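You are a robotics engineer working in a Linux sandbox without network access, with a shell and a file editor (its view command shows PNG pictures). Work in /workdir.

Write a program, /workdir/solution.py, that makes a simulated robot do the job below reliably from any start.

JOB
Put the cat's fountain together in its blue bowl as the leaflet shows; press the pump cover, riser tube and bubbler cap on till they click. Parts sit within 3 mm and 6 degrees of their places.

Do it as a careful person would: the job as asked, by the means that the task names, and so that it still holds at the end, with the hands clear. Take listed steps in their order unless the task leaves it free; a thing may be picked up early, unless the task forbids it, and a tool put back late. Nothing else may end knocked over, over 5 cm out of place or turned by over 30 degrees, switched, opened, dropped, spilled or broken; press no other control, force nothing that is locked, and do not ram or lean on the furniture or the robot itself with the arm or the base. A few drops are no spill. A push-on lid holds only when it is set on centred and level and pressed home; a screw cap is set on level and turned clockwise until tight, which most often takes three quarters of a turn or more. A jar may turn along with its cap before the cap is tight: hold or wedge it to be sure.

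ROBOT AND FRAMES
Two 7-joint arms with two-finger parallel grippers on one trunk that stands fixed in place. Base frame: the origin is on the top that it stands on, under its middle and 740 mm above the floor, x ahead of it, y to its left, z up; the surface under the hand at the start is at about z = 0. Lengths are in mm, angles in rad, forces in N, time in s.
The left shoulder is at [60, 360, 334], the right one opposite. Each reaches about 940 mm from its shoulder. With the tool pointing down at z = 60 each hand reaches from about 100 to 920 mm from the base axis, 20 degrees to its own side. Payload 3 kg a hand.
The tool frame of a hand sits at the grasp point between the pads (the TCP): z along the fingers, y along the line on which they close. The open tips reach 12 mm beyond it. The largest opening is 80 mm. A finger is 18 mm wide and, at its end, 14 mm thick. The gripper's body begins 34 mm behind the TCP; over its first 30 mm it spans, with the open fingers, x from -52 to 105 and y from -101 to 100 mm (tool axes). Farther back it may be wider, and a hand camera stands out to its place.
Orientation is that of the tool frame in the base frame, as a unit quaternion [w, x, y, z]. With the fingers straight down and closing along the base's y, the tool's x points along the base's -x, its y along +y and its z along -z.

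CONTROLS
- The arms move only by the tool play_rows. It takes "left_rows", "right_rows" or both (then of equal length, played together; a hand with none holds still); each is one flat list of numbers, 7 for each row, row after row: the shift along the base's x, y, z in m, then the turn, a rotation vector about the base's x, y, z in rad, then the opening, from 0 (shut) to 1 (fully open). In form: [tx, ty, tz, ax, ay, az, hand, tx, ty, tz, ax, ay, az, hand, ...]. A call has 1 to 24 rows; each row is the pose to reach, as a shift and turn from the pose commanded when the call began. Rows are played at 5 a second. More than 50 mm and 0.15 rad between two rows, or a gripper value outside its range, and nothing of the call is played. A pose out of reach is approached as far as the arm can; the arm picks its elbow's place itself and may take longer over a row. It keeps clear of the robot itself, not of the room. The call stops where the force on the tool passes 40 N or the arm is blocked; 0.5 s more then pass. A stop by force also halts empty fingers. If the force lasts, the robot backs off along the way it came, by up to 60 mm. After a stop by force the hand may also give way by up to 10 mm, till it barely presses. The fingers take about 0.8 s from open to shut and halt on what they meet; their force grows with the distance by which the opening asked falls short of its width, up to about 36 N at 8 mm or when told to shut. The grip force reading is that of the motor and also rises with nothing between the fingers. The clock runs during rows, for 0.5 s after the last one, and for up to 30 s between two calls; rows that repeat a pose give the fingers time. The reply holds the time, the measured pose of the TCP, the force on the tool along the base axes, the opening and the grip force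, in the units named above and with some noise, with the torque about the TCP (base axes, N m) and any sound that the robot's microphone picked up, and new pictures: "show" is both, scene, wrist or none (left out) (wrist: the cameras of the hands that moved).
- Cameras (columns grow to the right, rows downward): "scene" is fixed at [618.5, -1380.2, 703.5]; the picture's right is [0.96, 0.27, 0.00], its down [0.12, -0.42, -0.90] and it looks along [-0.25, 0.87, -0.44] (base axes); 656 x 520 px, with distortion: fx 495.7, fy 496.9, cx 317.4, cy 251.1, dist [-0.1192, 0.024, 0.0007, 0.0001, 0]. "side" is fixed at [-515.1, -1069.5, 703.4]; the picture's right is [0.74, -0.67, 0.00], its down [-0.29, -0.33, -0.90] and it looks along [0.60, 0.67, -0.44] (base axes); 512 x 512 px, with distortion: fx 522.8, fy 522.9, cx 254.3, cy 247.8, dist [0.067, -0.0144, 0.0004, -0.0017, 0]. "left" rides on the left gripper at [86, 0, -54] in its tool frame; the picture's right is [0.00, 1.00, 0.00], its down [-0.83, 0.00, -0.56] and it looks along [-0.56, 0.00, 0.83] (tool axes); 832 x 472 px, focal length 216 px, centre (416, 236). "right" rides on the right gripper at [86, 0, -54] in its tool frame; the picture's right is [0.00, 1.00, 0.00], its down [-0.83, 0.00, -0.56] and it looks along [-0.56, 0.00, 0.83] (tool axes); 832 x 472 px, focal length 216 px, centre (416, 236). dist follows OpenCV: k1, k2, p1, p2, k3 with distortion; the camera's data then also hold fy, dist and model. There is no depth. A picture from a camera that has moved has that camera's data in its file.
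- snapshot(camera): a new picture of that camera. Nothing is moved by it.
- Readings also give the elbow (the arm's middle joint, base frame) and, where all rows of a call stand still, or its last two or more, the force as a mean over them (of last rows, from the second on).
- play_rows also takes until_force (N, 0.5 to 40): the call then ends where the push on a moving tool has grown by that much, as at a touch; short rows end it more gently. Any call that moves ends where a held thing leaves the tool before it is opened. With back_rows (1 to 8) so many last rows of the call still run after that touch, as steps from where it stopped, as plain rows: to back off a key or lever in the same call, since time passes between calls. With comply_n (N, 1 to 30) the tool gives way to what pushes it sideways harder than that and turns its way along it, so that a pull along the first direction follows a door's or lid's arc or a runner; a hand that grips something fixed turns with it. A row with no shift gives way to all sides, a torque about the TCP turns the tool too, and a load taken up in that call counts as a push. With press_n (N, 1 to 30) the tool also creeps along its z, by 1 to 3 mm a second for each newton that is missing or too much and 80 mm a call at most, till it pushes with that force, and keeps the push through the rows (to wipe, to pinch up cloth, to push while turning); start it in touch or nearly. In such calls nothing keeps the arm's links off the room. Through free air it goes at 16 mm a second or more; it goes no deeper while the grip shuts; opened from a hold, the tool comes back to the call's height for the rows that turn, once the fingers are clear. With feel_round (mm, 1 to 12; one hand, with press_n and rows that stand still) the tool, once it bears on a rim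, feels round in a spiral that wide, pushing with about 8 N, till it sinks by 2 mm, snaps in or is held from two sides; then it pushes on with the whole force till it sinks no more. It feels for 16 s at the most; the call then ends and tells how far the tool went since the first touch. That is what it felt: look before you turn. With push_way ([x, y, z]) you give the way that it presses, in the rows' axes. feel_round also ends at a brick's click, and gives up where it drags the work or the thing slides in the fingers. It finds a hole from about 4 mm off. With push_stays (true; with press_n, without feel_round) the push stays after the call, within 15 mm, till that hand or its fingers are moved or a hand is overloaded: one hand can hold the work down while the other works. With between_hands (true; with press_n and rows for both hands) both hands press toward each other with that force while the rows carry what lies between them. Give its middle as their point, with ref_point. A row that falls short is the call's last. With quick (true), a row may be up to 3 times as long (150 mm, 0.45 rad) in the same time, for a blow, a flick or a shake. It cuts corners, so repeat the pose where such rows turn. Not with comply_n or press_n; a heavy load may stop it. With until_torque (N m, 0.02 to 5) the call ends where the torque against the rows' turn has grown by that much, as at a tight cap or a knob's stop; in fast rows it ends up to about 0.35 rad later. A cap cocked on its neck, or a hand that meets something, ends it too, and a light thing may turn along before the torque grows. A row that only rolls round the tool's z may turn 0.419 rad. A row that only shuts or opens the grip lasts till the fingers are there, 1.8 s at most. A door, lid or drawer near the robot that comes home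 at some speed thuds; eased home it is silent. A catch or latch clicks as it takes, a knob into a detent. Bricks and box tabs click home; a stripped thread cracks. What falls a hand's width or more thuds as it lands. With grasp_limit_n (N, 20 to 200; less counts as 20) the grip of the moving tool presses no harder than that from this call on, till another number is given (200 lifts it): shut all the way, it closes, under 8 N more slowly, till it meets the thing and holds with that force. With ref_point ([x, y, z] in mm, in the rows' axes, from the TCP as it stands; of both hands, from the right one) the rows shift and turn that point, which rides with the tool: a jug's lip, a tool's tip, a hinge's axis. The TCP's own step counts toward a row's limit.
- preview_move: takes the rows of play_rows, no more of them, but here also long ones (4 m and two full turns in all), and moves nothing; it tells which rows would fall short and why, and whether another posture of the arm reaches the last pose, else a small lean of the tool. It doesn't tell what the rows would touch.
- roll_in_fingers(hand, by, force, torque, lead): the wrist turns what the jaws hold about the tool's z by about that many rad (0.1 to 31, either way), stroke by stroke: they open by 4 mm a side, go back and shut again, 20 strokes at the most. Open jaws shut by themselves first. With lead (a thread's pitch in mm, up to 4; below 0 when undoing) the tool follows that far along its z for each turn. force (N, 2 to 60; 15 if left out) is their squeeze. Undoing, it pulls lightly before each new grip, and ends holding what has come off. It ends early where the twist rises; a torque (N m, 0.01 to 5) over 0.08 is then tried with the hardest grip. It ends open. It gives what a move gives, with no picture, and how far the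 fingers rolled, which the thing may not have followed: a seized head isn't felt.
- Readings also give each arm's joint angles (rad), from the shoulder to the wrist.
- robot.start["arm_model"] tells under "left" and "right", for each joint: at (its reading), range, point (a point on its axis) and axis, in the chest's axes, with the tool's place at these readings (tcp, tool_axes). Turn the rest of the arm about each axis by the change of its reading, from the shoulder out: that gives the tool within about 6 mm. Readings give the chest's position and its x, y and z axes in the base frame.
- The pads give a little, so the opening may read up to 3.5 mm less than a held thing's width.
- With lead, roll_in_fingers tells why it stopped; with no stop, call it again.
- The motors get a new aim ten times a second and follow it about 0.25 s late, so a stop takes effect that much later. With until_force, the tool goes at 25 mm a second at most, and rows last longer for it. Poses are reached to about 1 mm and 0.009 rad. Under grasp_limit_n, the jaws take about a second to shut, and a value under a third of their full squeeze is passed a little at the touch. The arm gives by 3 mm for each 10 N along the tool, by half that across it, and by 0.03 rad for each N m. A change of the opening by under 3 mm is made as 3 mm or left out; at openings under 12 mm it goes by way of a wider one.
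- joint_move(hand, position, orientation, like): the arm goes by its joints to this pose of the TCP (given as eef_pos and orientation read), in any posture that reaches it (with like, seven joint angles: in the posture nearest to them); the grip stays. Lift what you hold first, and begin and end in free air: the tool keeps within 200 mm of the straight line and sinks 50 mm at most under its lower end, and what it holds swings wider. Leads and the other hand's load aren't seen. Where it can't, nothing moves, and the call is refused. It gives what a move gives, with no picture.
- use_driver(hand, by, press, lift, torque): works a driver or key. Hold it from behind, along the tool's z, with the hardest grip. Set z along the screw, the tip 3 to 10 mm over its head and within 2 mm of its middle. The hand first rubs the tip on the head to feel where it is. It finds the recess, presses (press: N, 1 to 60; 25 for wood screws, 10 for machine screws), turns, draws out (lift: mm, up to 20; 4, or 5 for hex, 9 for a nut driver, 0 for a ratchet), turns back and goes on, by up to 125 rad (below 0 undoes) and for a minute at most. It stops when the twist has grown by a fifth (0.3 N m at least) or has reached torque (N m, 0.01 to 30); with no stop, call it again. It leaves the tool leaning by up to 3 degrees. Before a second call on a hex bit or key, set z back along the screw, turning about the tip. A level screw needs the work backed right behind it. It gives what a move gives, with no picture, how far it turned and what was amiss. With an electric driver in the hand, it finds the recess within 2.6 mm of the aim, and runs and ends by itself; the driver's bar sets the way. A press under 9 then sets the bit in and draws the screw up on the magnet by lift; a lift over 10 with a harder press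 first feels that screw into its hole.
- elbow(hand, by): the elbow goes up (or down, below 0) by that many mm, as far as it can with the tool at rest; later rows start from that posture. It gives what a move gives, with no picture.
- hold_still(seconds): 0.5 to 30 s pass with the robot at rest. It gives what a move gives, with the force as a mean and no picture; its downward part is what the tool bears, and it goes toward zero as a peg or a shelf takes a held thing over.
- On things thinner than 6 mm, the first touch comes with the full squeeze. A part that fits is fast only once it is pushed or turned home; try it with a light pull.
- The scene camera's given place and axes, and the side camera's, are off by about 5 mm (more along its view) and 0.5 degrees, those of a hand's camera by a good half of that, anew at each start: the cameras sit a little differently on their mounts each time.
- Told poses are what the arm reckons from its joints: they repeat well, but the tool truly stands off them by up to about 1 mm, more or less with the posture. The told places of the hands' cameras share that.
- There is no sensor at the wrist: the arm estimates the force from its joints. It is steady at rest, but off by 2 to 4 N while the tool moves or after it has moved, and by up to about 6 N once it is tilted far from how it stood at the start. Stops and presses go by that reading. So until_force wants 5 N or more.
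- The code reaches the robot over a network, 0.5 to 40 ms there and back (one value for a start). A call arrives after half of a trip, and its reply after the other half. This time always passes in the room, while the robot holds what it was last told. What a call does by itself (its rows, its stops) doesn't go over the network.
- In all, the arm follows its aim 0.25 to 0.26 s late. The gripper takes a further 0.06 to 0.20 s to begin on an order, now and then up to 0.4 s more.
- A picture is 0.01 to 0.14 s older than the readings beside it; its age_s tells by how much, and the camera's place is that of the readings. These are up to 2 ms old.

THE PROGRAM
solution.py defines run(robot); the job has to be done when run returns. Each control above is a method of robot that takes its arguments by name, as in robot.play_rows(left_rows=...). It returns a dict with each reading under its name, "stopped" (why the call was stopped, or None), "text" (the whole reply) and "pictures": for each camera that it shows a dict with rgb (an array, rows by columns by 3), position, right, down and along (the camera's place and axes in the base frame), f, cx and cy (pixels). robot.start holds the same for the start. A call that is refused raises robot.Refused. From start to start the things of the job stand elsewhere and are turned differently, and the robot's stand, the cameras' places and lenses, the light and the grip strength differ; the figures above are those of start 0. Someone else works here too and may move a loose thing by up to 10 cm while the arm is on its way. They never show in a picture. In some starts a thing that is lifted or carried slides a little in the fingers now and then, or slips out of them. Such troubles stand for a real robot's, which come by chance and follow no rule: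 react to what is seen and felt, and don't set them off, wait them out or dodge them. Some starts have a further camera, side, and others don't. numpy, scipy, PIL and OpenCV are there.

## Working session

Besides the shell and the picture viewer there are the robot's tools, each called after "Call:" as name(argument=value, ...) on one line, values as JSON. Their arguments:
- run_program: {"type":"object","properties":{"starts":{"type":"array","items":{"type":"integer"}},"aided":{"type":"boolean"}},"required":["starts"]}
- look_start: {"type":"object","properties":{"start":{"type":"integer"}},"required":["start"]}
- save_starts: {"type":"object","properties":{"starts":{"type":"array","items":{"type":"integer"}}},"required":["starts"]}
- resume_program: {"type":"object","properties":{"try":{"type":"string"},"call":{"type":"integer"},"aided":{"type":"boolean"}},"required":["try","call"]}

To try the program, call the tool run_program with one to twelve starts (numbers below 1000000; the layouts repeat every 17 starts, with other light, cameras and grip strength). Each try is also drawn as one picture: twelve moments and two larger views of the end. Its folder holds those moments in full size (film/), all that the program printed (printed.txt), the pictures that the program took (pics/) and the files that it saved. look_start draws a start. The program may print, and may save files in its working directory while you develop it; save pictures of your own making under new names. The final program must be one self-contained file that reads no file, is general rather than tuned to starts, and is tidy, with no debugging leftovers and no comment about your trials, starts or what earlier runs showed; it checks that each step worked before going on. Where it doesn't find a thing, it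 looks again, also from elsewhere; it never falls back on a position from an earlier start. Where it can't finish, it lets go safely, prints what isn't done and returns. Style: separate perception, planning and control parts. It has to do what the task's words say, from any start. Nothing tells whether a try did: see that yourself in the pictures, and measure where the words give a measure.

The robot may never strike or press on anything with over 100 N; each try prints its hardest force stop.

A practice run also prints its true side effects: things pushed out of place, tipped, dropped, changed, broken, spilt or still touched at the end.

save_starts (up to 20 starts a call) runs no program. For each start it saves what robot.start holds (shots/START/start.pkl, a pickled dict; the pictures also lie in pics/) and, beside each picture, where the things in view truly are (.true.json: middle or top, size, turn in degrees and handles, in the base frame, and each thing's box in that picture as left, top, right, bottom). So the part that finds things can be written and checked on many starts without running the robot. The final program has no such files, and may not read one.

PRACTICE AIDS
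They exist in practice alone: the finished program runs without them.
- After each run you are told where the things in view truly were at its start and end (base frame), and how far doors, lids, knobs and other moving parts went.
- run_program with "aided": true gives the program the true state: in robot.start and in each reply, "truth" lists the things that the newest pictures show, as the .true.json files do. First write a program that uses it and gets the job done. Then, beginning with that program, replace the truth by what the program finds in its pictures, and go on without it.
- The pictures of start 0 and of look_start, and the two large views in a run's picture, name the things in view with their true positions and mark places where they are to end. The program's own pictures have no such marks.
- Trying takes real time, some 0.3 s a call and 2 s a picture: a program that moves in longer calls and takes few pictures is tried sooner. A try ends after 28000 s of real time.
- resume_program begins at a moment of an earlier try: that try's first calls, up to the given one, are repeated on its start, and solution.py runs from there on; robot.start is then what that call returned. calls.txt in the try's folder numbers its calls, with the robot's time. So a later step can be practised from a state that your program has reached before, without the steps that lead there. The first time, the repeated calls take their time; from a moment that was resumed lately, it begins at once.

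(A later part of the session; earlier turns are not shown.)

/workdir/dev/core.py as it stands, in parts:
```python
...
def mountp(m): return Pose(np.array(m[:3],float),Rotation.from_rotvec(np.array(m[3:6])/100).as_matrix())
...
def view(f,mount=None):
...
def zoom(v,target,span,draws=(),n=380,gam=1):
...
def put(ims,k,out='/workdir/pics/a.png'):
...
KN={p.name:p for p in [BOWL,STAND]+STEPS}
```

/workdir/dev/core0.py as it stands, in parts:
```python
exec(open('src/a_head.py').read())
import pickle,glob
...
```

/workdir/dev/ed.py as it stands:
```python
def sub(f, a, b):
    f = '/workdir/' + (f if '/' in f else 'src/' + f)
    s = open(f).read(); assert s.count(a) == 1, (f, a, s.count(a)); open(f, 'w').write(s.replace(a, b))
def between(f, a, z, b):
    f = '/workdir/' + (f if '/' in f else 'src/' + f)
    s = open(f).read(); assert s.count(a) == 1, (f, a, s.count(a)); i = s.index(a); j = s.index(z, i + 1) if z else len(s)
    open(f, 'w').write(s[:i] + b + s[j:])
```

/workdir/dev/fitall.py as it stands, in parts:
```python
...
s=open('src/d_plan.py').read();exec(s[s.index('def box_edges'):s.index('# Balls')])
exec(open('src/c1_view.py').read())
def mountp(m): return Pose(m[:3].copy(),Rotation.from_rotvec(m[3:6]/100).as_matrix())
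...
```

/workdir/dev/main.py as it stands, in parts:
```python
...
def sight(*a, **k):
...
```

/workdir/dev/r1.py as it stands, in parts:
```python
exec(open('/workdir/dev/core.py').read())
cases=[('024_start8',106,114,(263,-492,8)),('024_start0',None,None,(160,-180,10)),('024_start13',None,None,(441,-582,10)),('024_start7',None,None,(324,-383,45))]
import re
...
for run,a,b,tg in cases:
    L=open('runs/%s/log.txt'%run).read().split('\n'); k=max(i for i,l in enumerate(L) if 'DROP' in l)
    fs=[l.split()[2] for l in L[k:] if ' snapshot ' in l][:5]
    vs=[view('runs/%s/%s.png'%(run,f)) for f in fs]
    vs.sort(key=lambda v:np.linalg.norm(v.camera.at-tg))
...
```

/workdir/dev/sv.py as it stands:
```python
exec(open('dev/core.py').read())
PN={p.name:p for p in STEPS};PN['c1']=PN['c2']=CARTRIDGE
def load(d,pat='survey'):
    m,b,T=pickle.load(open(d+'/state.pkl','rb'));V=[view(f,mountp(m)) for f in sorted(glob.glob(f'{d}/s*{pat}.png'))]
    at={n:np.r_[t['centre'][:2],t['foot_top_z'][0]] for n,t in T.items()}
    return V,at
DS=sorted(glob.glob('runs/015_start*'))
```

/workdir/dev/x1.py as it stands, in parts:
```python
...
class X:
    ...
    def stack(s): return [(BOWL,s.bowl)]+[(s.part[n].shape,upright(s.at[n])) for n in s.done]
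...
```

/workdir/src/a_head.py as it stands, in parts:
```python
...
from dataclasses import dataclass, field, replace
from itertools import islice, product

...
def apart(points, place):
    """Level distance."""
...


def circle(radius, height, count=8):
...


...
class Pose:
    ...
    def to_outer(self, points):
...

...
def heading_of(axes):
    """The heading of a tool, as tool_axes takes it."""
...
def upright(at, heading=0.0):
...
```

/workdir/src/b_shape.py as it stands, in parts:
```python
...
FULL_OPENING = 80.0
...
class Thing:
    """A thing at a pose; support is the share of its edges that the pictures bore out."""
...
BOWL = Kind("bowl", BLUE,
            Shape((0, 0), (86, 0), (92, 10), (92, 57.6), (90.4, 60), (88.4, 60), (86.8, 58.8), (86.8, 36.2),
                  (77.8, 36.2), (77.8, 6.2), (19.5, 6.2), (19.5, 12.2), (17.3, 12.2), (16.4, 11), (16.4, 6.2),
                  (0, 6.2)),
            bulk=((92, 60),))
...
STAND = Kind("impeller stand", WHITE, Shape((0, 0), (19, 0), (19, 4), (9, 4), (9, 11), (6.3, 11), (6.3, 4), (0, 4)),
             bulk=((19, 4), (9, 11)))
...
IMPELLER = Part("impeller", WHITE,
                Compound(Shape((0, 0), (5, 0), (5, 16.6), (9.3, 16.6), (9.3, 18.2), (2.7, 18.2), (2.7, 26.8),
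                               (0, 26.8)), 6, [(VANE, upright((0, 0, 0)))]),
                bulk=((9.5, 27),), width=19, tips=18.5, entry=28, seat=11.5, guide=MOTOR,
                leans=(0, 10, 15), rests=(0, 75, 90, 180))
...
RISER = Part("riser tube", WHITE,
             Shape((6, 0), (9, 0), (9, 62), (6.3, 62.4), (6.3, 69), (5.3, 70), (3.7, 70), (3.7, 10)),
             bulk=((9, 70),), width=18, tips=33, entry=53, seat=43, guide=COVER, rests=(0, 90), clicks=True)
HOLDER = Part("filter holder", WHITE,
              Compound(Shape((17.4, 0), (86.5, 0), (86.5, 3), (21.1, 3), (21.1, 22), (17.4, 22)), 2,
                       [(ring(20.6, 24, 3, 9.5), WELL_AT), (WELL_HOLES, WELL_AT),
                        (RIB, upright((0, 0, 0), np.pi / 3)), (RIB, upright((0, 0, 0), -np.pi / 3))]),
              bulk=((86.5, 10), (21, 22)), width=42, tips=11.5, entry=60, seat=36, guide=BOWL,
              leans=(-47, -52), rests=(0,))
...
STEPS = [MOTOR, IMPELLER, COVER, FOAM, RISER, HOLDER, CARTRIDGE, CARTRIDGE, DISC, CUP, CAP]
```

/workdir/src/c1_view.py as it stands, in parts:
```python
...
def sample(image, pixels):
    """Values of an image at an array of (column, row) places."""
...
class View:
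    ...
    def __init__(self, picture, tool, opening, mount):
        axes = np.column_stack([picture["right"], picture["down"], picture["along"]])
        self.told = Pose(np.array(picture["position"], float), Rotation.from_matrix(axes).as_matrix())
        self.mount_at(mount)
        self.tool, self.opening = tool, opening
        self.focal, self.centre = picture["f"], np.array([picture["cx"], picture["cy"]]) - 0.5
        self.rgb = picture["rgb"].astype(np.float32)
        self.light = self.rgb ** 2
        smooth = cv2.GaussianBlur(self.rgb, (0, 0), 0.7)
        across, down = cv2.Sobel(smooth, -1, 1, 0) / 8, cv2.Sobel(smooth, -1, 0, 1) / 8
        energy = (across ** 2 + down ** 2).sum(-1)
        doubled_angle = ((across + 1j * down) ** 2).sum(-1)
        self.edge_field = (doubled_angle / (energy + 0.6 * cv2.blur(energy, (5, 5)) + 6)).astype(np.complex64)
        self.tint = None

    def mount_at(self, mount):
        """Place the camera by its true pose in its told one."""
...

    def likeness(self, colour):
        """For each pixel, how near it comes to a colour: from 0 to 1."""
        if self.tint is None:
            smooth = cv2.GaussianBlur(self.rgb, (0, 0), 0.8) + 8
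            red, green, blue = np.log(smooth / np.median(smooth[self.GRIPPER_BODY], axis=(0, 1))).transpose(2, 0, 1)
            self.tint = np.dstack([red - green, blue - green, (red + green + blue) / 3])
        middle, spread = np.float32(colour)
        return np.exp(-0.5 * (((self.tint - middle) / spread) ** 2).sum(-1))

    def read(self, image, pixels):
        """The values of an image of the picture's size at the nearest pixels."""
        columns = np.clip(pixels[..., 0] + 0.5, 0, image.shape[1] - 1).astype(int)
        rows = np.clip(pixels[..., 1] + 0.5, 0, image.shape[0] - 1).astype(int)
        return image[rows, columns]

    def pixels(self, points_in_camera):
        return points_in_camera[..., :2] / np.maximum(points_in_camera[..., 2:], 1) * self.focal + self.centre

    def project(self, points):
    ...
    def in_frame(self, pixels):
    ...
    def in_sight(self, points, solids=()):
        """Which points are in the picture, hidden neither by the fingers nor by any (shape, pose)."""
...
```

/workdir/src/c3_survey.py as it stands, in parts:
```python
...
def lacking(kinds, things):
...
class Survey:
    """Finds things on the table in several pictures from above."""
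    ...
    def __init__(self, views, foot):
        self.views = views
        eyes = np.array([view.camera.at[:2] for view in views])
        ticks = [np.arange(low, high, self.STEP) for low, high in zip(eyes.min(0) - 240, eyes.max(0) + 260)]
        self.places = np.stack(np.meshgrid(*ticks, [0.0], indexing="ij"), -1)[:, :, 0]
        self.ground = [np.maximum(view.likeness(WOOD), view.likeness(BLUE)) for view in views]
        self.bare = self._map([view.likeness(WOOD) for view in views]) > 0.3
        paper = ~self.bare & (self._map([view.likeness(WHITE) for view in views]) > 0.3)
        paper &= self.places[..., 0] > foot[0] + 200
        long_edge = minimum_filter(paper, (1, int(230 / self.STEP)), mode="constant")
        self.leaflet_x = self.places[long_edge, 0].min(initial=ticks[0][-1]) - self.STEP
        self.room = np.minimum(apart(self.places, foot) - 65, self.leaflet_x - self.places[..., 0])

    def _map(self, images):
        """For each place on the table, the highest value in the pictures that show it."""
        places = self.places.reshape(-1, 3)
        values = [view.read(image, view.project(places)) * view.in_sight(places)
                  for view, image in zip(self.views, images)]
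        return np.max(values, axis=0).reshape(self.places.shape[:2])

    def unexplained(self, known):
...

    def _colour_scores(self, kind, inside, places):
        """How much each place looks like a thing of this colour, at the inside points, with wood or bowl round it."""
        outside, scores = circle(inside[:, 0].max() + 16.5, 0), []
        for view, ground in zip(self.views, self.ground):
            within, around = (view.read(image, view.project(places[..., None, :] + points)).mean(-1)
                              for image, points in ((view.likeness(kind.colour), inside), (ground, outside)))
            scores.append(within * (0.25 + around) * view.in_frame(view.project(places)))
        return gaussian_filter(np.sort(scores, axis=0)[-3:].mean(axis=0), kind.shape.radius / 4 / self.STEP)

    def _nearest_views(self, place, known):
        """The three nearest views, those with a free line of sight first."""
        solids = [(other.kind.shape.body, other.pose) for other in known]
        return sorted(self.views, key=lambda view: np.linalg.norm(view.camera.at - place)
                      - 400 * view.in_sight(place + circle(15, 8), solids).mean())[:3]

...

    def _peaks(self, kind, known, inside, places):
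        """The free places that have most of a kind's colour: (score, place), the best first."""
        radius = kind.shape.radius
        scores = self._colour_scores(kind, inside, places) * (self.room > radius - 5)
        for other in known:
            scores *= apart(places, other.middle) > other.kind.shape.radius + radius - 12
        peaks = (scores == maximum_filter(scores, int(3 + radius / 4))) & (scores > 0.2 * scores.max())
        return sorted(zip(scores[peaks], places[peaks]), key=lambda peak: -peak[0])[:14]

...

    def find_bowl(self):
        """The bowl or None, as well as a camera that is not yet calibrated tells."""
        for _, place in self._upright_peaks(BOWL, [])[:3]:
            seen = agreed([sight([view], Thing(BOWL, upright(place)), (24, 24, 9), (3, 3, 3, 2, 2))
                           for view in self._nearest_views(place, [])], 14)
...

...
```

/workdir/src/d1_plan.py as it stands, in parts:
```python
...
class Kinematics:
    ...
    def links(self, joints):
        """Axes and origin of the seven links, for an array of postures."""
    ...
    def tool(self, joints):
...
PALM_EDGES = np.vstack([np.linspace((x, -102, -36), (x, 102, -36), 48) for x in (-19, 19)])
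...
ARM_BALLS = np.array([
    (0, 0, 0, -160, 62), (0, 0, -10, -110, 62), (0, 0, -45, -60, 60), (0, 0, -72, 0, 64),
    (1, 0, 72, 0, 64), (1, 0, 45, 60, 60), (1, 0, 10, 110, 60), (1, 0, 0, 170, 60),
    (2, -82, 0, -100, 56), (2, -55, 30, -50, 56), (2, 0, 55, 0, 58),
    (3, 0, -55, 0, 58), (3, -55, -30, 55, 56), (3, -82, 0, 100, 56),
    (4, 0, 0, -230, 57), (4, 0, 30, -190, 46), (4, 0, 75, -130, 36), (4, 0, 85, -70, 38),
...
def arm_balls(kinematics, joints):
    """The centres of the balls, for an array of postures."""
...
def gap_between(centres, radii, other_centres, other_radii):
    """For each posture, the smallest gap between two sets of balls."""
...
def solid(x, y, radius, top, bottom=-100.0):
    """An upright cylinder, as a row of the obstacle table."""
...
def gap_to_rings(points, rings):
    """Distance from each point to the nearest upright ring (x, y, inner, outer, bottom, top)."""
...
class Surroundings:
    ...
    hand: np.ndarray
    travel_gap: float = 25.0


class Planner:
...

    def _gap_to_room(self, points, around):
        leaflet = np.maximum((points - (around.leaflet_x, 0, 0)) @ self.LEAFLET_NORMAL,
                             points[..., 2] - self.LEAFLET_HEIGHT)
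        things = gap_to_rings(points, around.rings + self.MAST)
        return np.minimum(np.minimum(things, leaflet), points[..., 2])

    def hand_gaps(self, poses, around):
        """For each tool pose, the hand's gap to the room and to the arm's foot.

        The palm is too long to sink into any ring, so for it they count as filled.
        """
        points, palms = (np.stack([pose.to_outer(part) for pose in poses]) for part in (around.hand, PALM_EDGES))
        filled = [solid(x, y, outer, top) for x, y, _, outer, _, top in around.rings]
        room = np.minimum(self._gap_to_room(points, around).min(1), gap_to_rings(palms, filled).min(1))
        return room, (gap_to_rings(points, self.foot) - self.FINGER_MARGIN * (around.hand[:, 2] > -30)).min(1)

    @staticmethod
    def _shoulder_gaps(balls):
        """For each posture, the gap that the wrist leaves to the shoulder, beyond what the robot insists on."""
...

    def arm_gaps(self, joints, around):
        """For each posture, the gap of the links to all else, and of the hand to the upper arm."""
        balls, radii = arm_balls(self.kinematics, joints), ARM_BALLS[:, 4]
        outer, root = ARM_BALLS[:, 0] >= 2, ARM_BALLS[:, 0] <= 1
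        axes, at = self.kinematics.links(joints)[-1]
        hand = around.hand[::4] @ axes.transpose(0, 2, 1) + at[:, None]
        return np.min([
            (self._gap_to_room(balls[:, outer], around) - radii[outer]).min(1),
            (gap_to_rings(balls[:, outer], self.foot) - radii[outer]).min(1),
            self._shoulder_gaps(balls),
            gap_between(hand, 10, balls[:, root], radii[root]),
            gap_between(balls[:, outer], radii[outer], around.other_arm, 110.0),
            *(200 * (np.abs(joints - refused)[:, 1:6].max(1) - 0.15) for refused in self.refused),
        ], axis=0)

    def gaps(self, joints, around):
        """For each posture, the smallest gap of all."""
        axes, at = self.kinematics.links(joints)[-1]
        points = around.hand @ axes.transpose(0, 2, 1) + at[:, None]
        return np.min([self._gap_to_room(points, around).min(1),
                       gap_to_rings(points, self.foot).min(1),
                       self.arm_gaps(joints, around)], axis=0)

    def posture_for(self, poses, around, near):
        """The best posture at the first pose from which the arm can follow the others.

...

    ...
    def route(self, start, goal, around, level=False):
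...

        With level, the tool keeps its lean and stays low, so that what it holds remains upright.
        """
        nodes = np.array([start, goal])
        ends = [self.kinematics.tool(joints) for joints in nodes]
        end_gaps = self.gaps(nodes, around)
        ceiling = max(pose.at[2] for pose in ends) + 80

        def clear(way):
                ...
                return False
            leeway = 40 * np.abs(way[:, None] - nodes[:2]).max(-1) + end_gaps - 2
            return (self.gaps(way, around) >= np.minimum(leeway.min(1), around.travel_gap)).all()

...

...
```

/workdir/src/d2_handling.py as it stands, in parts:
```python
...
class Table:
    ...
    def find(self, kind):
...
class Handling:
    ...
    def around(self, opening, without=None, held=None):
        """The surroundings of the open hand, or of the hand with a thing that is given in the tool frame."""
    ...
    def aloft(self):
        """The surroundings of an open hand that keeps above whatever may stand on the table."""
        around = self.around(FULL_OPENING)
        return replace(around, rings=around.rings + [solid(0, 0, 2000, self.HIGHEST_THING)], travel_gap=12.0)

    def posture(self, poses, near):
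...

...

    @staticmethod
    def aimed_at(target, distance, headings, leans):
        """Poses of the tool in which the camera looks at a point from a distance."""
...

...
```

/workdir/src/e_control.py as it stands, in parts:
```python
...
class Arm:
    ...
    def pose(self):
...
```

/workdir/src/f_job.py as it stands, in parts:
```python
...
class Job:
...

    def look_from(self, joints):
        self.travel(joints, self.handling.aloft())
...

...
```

View /workdir/pics/a.png

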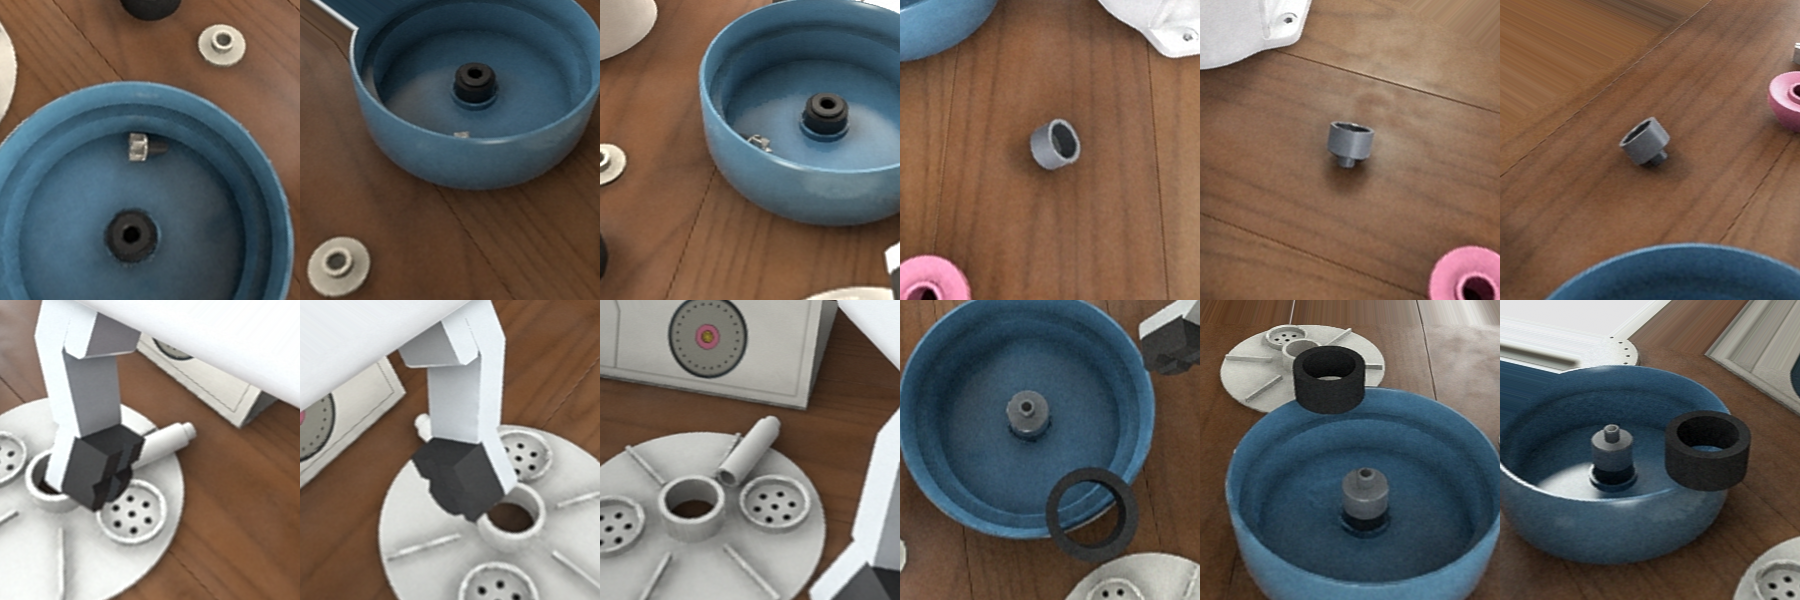

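```bash
cd /workdir && python3 - <<'E'
exec(open('dev/ed.py').read())
sub('d1_plan.py','''    travel_gap: float = 25.0
''','''    travel_gap: float = 25.0
    floor: float = 0.0
''')
between('d1_plan.py','    def _gap_to_room(self, points, around):','    @staticmethod\n    def _shoulder_gaps','''    def _gap_to_room(self, points, around):
        leaflet = np.maximum((points - (around.leaflet_x, 0, 0)) @ self.LEAFLET_NORMAL,
                             points[..., 2] - self.LEAFLET_HEIGHT)
        return np.minimum(gap_to_rings(points, around.rings + self.MAST), leaflet)

    def hand_gaps(self, poses, around):
        """For each tool pose, the hand's gap to the room and to the arm's foot.

        The palm is too long to sink into any ring, so for it they count as filled.
        """
        points, palms = (np.stack([pose.to_outer(part) for pose in poses]) for part in (around.hand, PALM_EDGES))
        filled = [solid(x, y, outer, top) for x, y, _, outer, _, top in around.rings] + self.MAST
        room = np.hstack([self._gap_to_room(points, around), points[..., 2] - around.floor, gap_to_rings(palms, filled)])
        foot = gap_to_rings(points, self.foot) - self.FINGER_MARGIN * (around.hand[:, 2] > -30)
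        return room.min(1), foot.min(1)

''')
between('d1_plan.py','    def arm_gaps(self, joints, around):','    def posture_for','''    def arm_gaps(self, joints, around):
        """For each posture, the gaps of the links to all else, and of the hand to the upper arm."""
        balls, radii = arm_balls(self.kinematics, joints), ARM_BALLS[:, 4]
        outer, root = ARM_BALLS[:, 0] >= 2, ARM_BALLS[:, 0] <= 1
        axes, at = self.kinematics.links(joints)[-1]
        hand = around.hand[::4] @ axes.transpose(0, 2, 1) + at[:, None]
        return np.column_stack([
            (self._gap_to_room(balls[:, outer], around) - radii[outer]).min(1),
            (balls[:, outer, 2] - around.floor - radii[outer]).min(1),
            (gap_to_rings(balls[:, outer], self.foot) - radii[outer]).min(1),
            self._shoulder_gaps(balls),
            gap_between(hand, 10, balls[:, root], radii[root]),
            gap_between(balls[:, outer], radii[outer], around.other_arm, 110.0),
            *(200 * (np.abs(joints - refused)[:, 1:6].max(1) - 0.15) for refused in self.refused)])

    def gaps(self, joints, around):
        """For each posture, the gaps of the hand and of the links, each kind in its own column."""
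        axes, at = self.kinematics.links(joints)[-1]
        points = around.hand @ axes.transpose(0, 2, 1) + at[:, None]
        return np.column_stack([self._gap_to_room(points, around).min(1), points[..., 2].min(1) - around.floor,
                                gap_to_rings(points, self.foot).min(1), self.arm_gaps(joints, around)])

''')
sub('d1_plan.py','''            leeway = 40 * np.abs(way[:, None] - nodes[:2]).max(-1) + end_gaps - 2
''','''            leeway = 40 * np.abs(way[:, None] - nodes[:2]).max(-1, keepdims=True) + tight_ends - 2
''')
sub('d1_plan.py','''        end_gaps = self.gaps(nodes, around)
''','''        end_gaps = self.gaps(nodes, around)
        tight_ends = np.minimum(end_gaps, np.maximum(end_gaps.min(1, keepdims=True), 5))
''')
sub('d2_handling.py','''        around = self.around(FULL_OPENING)
        return replace(around, rings=around.rings + [solid(0, 0, 2000, self.HIGHEST_THING)], travel_gap=12.0)
''','''        return replace(self.around(FULL_OPENING), floor=self.HIGHEST_THING, travel_gap=12.0)
''')
E
grep -n "gap_to_rings" src/*.py | head -30; cat dev/p1.py
```

```text
src/d1_plan.py:113:def gap_to_rings(points, rings):
src/d1_plan.py:154:        return np.minimum(gap_to_rings(points, around.rings + self.MAST), leaflet)
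src/d1_plan.py:163:        room = np.hstack([self._gap_to_room(points, around), points[..., 2] - around.floor, gap_to_rings(palms, filled)])
src/d1_plan.py:164:        foot = gap_to_rings(points, self.foot) - self.FINGER_MARGIN * (around.hand[:, 2] > -30)
src/d1_plan.py:182:            (gap_to_rings(balls[:, outer], self.foot) - radii[outer]).min(1),
src/d1_plan.py:193:                                gap_to_rings(points, self.foot).min(1), self.arm_gaps(joints, around)])
src/d2_handling.py:103:        return gap_to_rings(ray[np.linalg.norm(ray - target, axis=1) > 24], rings).min() > 6
src/d2_handling.py:179:                if (gap_to_rings(spot[None] + 3 * UP, rings) > part.size + 15
src/d2_handling.py:259:        gaps = np.minimum(gap_to_rings(track, rings), self.table.leaflet_x - track[:, 0]) - BOWL.shape.radius
exec(open('dev/core.py').read())
from tools_truth import *
PN={p.name:p for p in STEPS}
def world(s):
    st=start(s);K=Kinematics(st['arm_model']['right'],st['chest position']);KL=Kinematics(st['arm_model']['left'],st['chest position'])
    T=[t for t in truth(s) if 'size' in t];U=[]
    for t in T:
        if not any(u['name']==t['name'] and np.linalg.norm(np.subtract(u['centre'],t['centre']))<9 for u in U): U.append(t)
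    at=lambda t:np.r_[t['centre'][:2],t['foot_top_z'][0]];g=lambda n:[t for t in U if t['name']==n][0]
    tb=Table(505,[Thing(BOWL,upright(at(g('fountain bowl'))))],[Thing(STAND,upright(at(g('impeller'))*[1,1,0]))]+[Thing(PN[t['name']],upright(at(t),np.radians(-65))) for t in U if t['name'] in PN])
    P=Planner(K);return tb,P,Handling(P,tb,arm_balls(KL,np.array([0,0,0,2,0,1,0.]))),K
def lean_of(g): return np.degrees(np.arctan2(g.axes[0,2],-g.axes[2,2]))
if __name__=='__main__':
  for s in map(int,sys.argv[1:]):
    tb,P,H,K=world(s);near=np.array([0,0,0,2.8,2.7,-.3,0]);out=[];t0=time.time()
    for p in STEPS:
        th=[t for t in tb.loose if t.kind is p]
        if not th: out.append(p.name+' ABSENT');tb.fitted.append(Thing(p,tb.seat_of(p)));continue
        th=th[0];sh=None;tr=H.fitting(th,near);n=p.name.split()[-1][:4]
        if not tr:
            t1=time.time();d=H.staging(th,near);sh=None;home=tb.fitted[0].pose.at
            if not d and (sh:=H.making_room(th,near)) is not None: tb.move_bowl(home+sh);d=H.staging(th,near)
            if not d: out.append(n+' R%d NO-DRAW'%apart(th.pose.at,np.array([65.5,-353.8,0])))
            else:
                tool=d.take.frame.carrying(d.grip);vp=H.viewpoint(th,near)
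                out.append(n+' stage %s l%d back%.0f gaps%s d%d %.0fs %s'%('' if sh is None else sh[:2].round(),round(lean_of(d.grip)),abs(d.grip.at[0]),np.round(np.ravel(P.hand_gaps([tool],H.around(p.opening,th))),1),apart(d.put.frame.at,th.pose.at),time.time()-t1,'NOVIEW' if vp is None else ''));tb.loose.remove(th);th=Thing(p,d.put.frame);tb.loose.append(th)
                tr=H.fitting(th,near)
                if not tr: out.append('NOFIT')
        if tr:
            near=tr.put.joints
            if round(lean_of(tr.grip))!=p.leans[0]: out.append(n+' l%d'%round(lean_of(tr.grip)))
        seat=tb.seat_of(p);tb.loose.remove(th);tb.fitted.append(Thing(p,seat))
        if sh is not None: out.append('back' if H.sliding(-sh,near) else 'NOBACK');tb.move_bowl(home)
    print(s,round(time.time()-t0),out,flush=True)
```

```bash
cd /workdir && python3 - <<'E'
exec(open('dev/ed.py').read())
sub('d1_plan.py','''        With level, the tool keeps its lean and stays low, so that what it holds remains upright.
        """''','''        Near an end that is tight, the way may be as tight.  With level, the tool keeps its lean
        and stays low, so that what it holds remains upright.
        """''')
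# change detection
sub('c1_view.py','''        self.tint = None

''','''        self.earlier = None

''')
between('c1_view.py','    def likeness(self, colour):','    def read(self','''    @cached_property
    def tint(self):
        """For each pixel, its colour as the catalogue gives colours."""
        smooth = cv2.GaussianBlur(self.rgb, (0, 0), 0.8) + 8
        red, green, blue = np.log(smooth / np.median(smooth[self.GRIPPER_BODY], axis=(0, 1))).transpose(2, 0, 1)
        return np.dstack([red - green, blue - green, (red + green + blue) / 3])

    def likeness(self, colour):
        """For each pixel, how near it comes to a colour: from 0 to 1."""
        middle, spread = np.float32(colour)
        return np.exp(-0.5 * (((self.tint - middle) / spread) ** 2).sum(-1))

    @cached_property
    def novelty(self):
        """For each pixel, how much it differs from an earlier picture from the same place: from 0 to 1."""
        if not self.earlier:
            return 0.3
        pixels = np.dstack(np.indices(self.rgb.shape[:2])[::-1])
        rays = np.dstack([(pixels - self.centre) / self.focal, np.ones(pixels.shape[:2])])
        before = sample(self.earlier.tint, self.earlier.project(self.camera.to_outer(rays * self.camera.at[2])))
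        return np.float32(1 - np.exp(-(((self.tint - before) / (0.15, 0.15, 0.2)) ** 2).sum(-1)))

''')
sub('a_head.py','from itertools import','from functools import cached_property\nfrom itertools import')
E
cat > dev/r2.py <<'E'
exec(open('/workdir/dev/core.py').read())
def rounds(run):
    L=open('runs/%s/log.txt'%run).read().split('\n')
    snaps=lambda k:[l.split()[2] for l in L[k:] if ' snapshot ' in l and 'look_from' in l][:5]
    first=snaps(0); out=[]
    for k,l in enumerate(L):
        if 'DROP' in l:
            vs=[view('runs/%s/%s.png'%(run,f)) for f in snaps(k)]; mount=mountp(vs[0].d['mount'])
            for v,f in zip(vs,first): v.earlier=view('runs/%s/%s.png'%(run,f),mount)
            out.append((KN[' '.join(l.split('DROP ')[1].split('[')[0].split())],vs))
    return out
if __name__=='__main__':
    ims=[]
    for run in ('024_start8','024_start0','024_start13'):
        kind,vs=rounds(run)[-1]
        for v in (vs[1],vs[2]):
            print(np.round(v.camera.at-v.earlier.camera.at,1),np.degrees(heading_of(v.tool.axes)-heading_of(v.earlier.tool.axes)).round(1))
            ims.append(cv2.resize(np.dstack([v.novelty*255,v.novelty*v.likeness(kind.colour)*255,v.rgb.mean(-1)*.6]),None,fx=.9,fy=.9))
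    put(ims,2)
E
python3 dev/r2.py
```

```text
[-0.  -0.6  0.3] -0.2
[-0.3 -0.  -0.8] -0.1
[-0.7 -0.9 -0.6] -0.1
[-0.6 -0.2 -0.3] -0.3
[-1.5 -0.4  0.1] -0.2
[-0.6 -0.8  0. ] -0.4
```

View /workdir/pics/a.png

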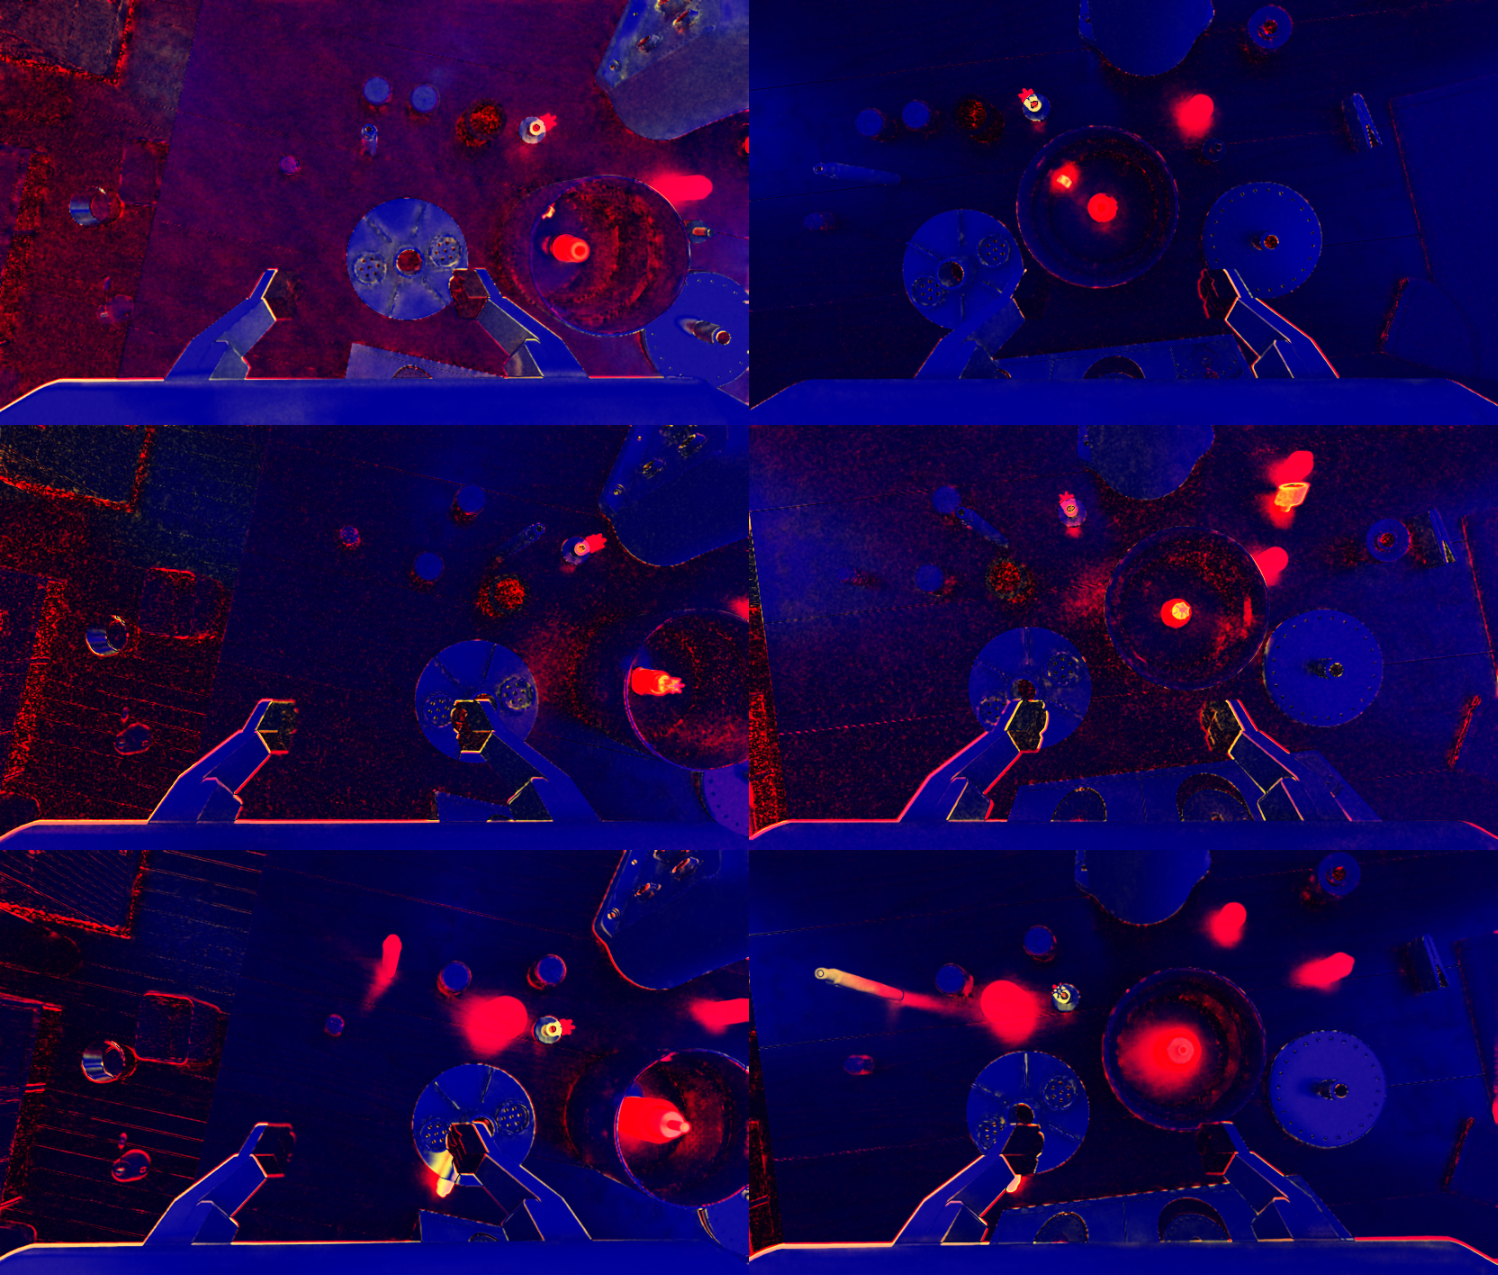

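```bash
cd /workdir && python3 - <<'E'
exec(open('dev/ed.py').read())
sub('c1_view.py','''        return np.float32(1 - np.exp(-(((self.tint - before) / (0.15, 0.15, 0.2)) ** 2).sum(-1)))
''','''        change = self.tint - before - np.median(self.tint - before, axis=(0, 1))
        return 1 - np.exp(-((change / np.float32((0.15, 0.15, 0.2))) ** 2).sum(-1))
''')
between('c3_survey.py','    def _colour_scores(self, kind, inside, places):','    def _nearest_views','')
between('c3_survey.py','    def _peaks(self, kind, known, inside, places):','    def find_bowl','''    def _peaks(self, kind, known, places, scores):
        """The free places that score highest in the three best views: (score, place), the best first."""
        radius = kind.shape.radius
        scores = np.sort([score * view.in_frame(view.project(places)) for view, score in zip(self.views, scores)], axis=0)
        scores = gaussian_filter(scores[-3:].mean(axis=0), radius / 4 / self.STEP) * (self.room > radius - 5)
        for other in known:
            scores *= apart(places, other.middle) > other.kind.shape.radius + radius - 12
        peaks = (scores == maximum_filter(scores, int(3 + radius / 4))) & (scores > 0.2 * scores.max())
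        return sorted(zip(scores[peaks], places[peaks]), key=lambda peak: -peak[0])[:14]

    def _upright_peaks(self, kind, known):
        """Places that have a kind's colour, with wood or bowl round it."""
        inside = np.vstack([circle(radius - 2.5, share * top, 6) for radius, top in kind.bulk for share in (0.2, 0.8)])
        outside = circle(kind.shape.radius + 14, 0)
        return self._peaks(kind, known, self.places, [
            view.mean_round(view.likeness(kind.colour), self.places, inside)
            * (0.25 + view.mean_round(ground, self.places, outside)) for view, ground in zip(self.views, self.ground)])

    def traces(self, kind, known):
        """Places on the table or on something wide where a kind's colour is new, the likeliest first."""
        places, core = self.places.copy(), min(kind.shape.radius, kind.shape.height / 2)
        for other in known:
            if other.kind.wide:
                on_it = apart(places, other.middle) < other.kind.shape.radius - 5
                places[on_it, 2] = np.maximum(places[on_it, 2], other.pose.at[2] + 5)
        inside = np.vstack([circle(0.6 * kind.size, core, 6), circle(0.3 * kind.size, 1.4 * core, 3)])
        scores = [view.mean_round(view.novelty * np.sqrt(view.likeness(kind.colour)) * (1 - ground), places, inside)
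                  for view, ground in zip(self.views, self.ground)]
        return self._peaks(kind, [other for other in known if not other.kind.wide], places, scores)

''')
sub('c1_view.py','''    def pixels(self, points_in_camera):''','''    def mean_round(self, image, places, offsets):
        """For each place, the mean of an image at some points round it."""
        return self.read(image, self.project(places[..., None, :] + offsets)).mean(-1)

    def pixels(self, points_in_camera):''')
E
cat > dev/r3.py <<'E'
exec(open('/workdir/dev/r2.py').read().split("if __name__")[0])
for run in sys.argv[1:]:
    for kind,vs in rounds(run):
        t0=time.time(); S=Survey(vs,np.array([60,-360,334.])); known=[Thing(KN[n],mountp(m)) for n,m in vs[0].d['things']]
        T=[t['centre'] for v in vs for t in v.d['truth'] if t['name']==kind.name][-2:]
        print(run,kind.name,T[-1:],' '.join('%.3f%s'%(s,p.round()) for s,p in S.traces(kind,known)[:4]),'%.0fs'%(time.time()-t0))
E
python3 dev/r3.py 024_start{0,2,7,8,10,13}; grep -n "TROUBLE" runs/022_start11/log.txt | cut -c1-100
```

```text
024_start0 pump motor [[201.0, -243.0, 11.0]] 0.592[ 198. -241.    0.] 0.301[ 348. -701.    0.] 0.301[ 128. -851.    0.] 0.172[ 108. -926.    0.] 1s
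024_start0 pump cover [[160.0, -180.0, 14.0]] 0.607[ 158. -181.    0.] 0.321[193. 174.   0.] 0.313[  18. -886.    0.] 0.304[ -52. -436.    0.] 1s
256:   # !!!!! TROUBLE the right arm was stopped on its way: stopped (right hand): the held thing le
377:   # !!!!! TROUBLE the right arm was stopped on its way: stopped (right hand): the held thing le
417:   # !!!!! TROUBLE it is not to be seen | last: cup [ 195.5 -267.5    0. ] tilt0.0 s0.46; cup [ 
455:   # !!!!! TROUBLE it is not to be seen | last: cup [ 192.1 -253.5   -0. ] tilt0.0 s0.41; cup [ 
494:   # !!!!! TROUBLE it is not to be seen | last: cup [ 192.6 -257.5   -0. ] tilt0.0 s0.38; cup [ 
532:   # !!!!! TROUBLE it is not to be seen | last: cup [ 195.1 -267.5   -0. ] tilt0.0 s0.45; cup [ 
570:   # !!!!! TROUBLE it is not to be seen | last: cup [ 195.3 -268.    -0. ] tilt0.0 s0.44; cup [ 
608:   # !!!!! TROUBLE it is not to be seen | last: cup [ 195.3 -267.8   -0. ] tilt0.0 s0.46; cup [ 
609:   # !!!!! TROUBLE | last: cup [ 195.3 -267.8   -0. ] tilt0.0 s0.46; cup [ 197.7 -266.4    0. ] Traceback (most recent call last):
  File "/workdir/dev/r3.py", line 3, in <module>
    for kind,vs in rounds(run):
                   ~~~~~~^^^^^
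  File "<string>", line 8, in rounds
IndexError: list index out of range
```

```bash
cd /workdir && python3 - <<'E'
exec(open('dev/ed.py').read())
sub('c3_survey.py','''        scores = np.sort([score * view.in_frame(view.project(places)) for view, score in zip(self.views, scores)], axis=0)
''','''        scores = np.sort(np.multiply(scores, self.seen), axis=0)
''')
sub('c3_survey.py','''        self.ground = [''','''        self.seen = [view.in_sight(self.places.reshape(-1, 3)).reshape(self.places.shape[:2]) for view in views]
        self.ground = [''')
sub('c3_survey.py','''        places = self.places.reshape(-1, 3)
        values = [view.read(image, view.project(places)) * view.in_sight(places)
                  for view, image in zip(self.views, images)]
        return np.max(values, axis=0).reshape(self.places.shape[:2])
''','''        values = [view.read(image, view.project(self.places)) for view, image in zip(self.views, images)]
        return np.multiply(values, self.seen).max(axis=0)
''')
sub('dev/r2.py',"""        if 'DROP' in l:
""","""        if ('DROP' in l or 'TROUBLE the right arm was stopped' in l) and len(snaps(k))==5:
""")
sub('dev/r2.py',"""KN[' '.join(l.split('DROP ')[1].split('[')[0].split())]""","""next(p for p in STEPS if p.name.endswith(snaps(k)[0].split('_')[-1]))""")
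E
python3 dev/r3.py 024_start{0,2,7,8,10,13} 022_start11; cat dev/d1.py; python3 dev/d1.py | cut -c1-250
```

```text
024_start0 pump motor [[201.0, -243.0, 11.0]] 0.592[ 198. -241.    0.] 0.164[ 388. -156.    5.] 0.152[ 163. -926.    0.] 0.126[ 108. -921.    0.] 1s
024_start0 pump cover [[160.0, -180.0, 14.0]] 0.607[ 158. -181.    0.] 0.350[ 298. -326.    5.] 0.308[ 338. -601.    5.] 0.304[ -52. -436.    0.] 1s
024_start2 pump motor [[263.0, -296.0, 11.0]] 0.530[ 259. -290.    0.] 0.256[ 379. -610.    5.] 1s
024_start2 pump cover [[436.0, -258.0, 16.0]] 0.689[ 435. -254.    0.] 0.471[ 330. -594.    5.] 0.404[ 340. -629.    5.] 0.321[ 380. -629.    5.] 1s
024_start7 foam sleeve [[339.0, -431.0, 73.0]] 0.541[ 358. -392.    5.] 0.511[ 363. -497.    5.] 0.247[ 328. -322.    5.] 0.197[ 418. -352.    0.] 1s
024_start8 pump motor [[237.0, -243.0, 11.0]] 0.727[ 239. -246.    0.] 1s
024_start8 impeller [[263.0, -492.0, 14.0]] 0.500[ 269. -496.    5.] 0.410[ 314. -636.    5.] 0.367[ 339. -641.    5.] 0.322[ 424. -621.    5.] 1s
024_start10 pump motor [[259.0, -255.0, 11.0]] 0.610[ 258. -258.    0.] 1s
024_start13 riser tube [[441.0, -582.0, 12.0]] 0.516[ 452. -593.    0.] 0.514[ 437. -593.    5.] 0.426[ 407. -608.    5.] 0.357[ 347. -623.    5.] 1s
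022_start11 charcoal cartridge [[173.0, -721.0, 8.0]] 0.211[ 387. -364.   41.] 0.211[ 362. -439.   41.] 0.207[ 267. -394.   41.] 0.207[ 292. -349.   41.] 1s
022_start11 spout cup [] 0.781[ 198. -274.    0.] 1s
exec(open('dev/sv.py').read())
for d in (sys.argv[1:] or DS):
    V,at=load(d);t=time.time();S=Survey(V,np.array([60,-360,0]))
    tr=lambda k:[a for n,a in at.items() if n==k.name or (k is BOWL and 'bowl' in n) or (k is CARTRIDGE and n in('c1','c2'))]
    F=S.find([BOWL]+[STAND if p is IMPELLER else p for p in STEPS],[])
    print(d[-3:],round(time.time()-t,1),len(F),'leaflet',round(S.leaflet_x),'err',max(min(apart(f.pose.at,a) for a in tr(f.kind)) for f in F).round(1),'min sup',min((round(f.support,2),f.kind.name) for f in F))
102 6.0 12 leaflet 511 err 1.8 min sup (0.69, 'bowl')
104 5.6 12 leaflet 505 err 1.5 min sup (0.65, 'bowl')
106 28.4 12 leaflet 507 err 5.2 min sup (0.57, 'bowl')
110 17.6 11 leaflet 507 err 2.4 min sup (0.66, 'bowl')
111 5.2 12 leaflet 508 err 1.8 min sup (0.66, 'bowl')
113 17.1 10 leaflet 514 err 2.8 min sup (0.64, 'bowl')
114 5.1 12 leaflet 508 err 1.0 min sup (0.68, 'bowl')
118 5.6 12 leaflet 511 err 1.6 min sup (0.58, 'bowl')
```

```bash
cd /workdir && cat > /tmp/d1b.py <<'E'
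exec(open('dev/sv.py').read())
for d in DS:
  if d[-3:] in ('106','110','113'):
    V,at=load(d);S=Survey(V,np.array([60,-360,0]))
    W=[BOWL]+[STAND if p is IMPELLER else p for p in STEPS]
    for mode in (0,1):
        if mode: S.seen=[v.in_frame(v.project(S.places)) for v in V]
        t=time.time();F=S.find(W,[]);print(d[-3:],mode,round(time.time()-t),[k.name for k in lacking(W,F)])
E
python3 /tmp/d1b.py
```

```text
106 0 25 []
106 1 17 []
110 0 17 ['filter holder']
110 1 17 ['filter holder']
113 0 17 ['riser tube', 'filter holder']
113 1 5 ['riser tube']
```

```bash
cd /workdir && cat > /tmp/d1b.py <<'E'
exec(open('dev/sv.py').read())
ims=[]
for d,kind in (('110',HOLDER),('113',HOLDER),('113',RISER),('106',HOLDER)):
    V,at=load([x for x in DS if x.endswith(d)][0]);S=Survey(V,np.array([60,-360,0]))
    known=[Thing(BOWL,upright([a for n,a in at.items() if 'bowl' in n][0]))]; T=at[kind.name]
    print(d,kind.name,T,[round(float(s[np.unravel_index(apart(S.places,T).argmin(),s.shape)]),2) for s in S.seen])
    for s,p in S._upright_peaks(kind,known)[:5]:
        fits=[sight([v],Thing(kind,upright(p)),(9+kind.shape.radius/5,)*2+(0,),(2,2,0,0,0),known,True) for v in S._nearest_views(p,known)] if apart(p,T)<60 else []
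        print('   %.2f'%s,p,[(f.pose.at[:2].round().tolist(),round(f.support,2)) for f in fits])
    ims+=[zoom(v,T,260,n=300) for v in S._nearest_views(T,known)]
put(ims,6)
E
python3 /tmp/d1b.py
```

```text
110 filter holder [ 375. -660.    0.] [1.0, 1.0, 1.0, 0.0, 0.0]
   0.40 [ 342.07 -659.61    0.  ] [([372.0, -661.0], 0.52), ([371.0, -658.0], 0.41), ([367.0, -648.0], 0.35)]
   0.36 [ 377.07 -239.61    0.  ] []
   0.14 [ 162.07 -754.61    0.  ] []
   0.12 [ 157.07 -519.61    0.  ] []
   0.11 [232.07 -89.61   0.  ] []
113 filter holder [ 375. -610.    0.] [0.0, 1.0, 1.0, 1.0, 0.0]
   0.31 [ 344.08 -615.31    0.  ] [([373.0, -611.0], 0.45), ([373.0, -611.0], 0.46), ([325.0, -618.0], 0.27)]
   0.28 [ 379.08 -195.31    0.  ] []
   0.11 [ 179.08 -505.31    0.  ] []
   0.11 [ 174.08 -735.31    0.  ] []
   0.10 [ -15.92 -485.31    0.  ] []
113 riser tube [ 285. -761.    0.] [1.0, 1.0, 1.0, 0.0, 0.0]
   0.53 [ 414.08 -235.31    0.  ] []
   0.52 [  69.08 -265.31    0.  ] []
   0.51 [ 354.08 -570.31    0.  ] []
   0.50 [ 109.08 -305.31    0.  ] []
   0.50 [ 329.08 -545.31    0.  ] []
106 filter holder [ 375. -560.    0.] [0.0, 0.0, 0.0, 1.0, 1.0]
   0.40 [ 366.92 -536.2     0.  ] [([374.0, -559.0], 0.79), ([375.0, -556.0], 0.61), ([374.0, -556.0], 0.59)]
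   0.28 [ 376.92 -141.2     0.  ] []
   0.14 [391.92  13.8    0.  ] []
   0.13 [ 151.92 -736.2     0.  ] []
   0.12 [ 166.92 -461.2     0.  ] []
```

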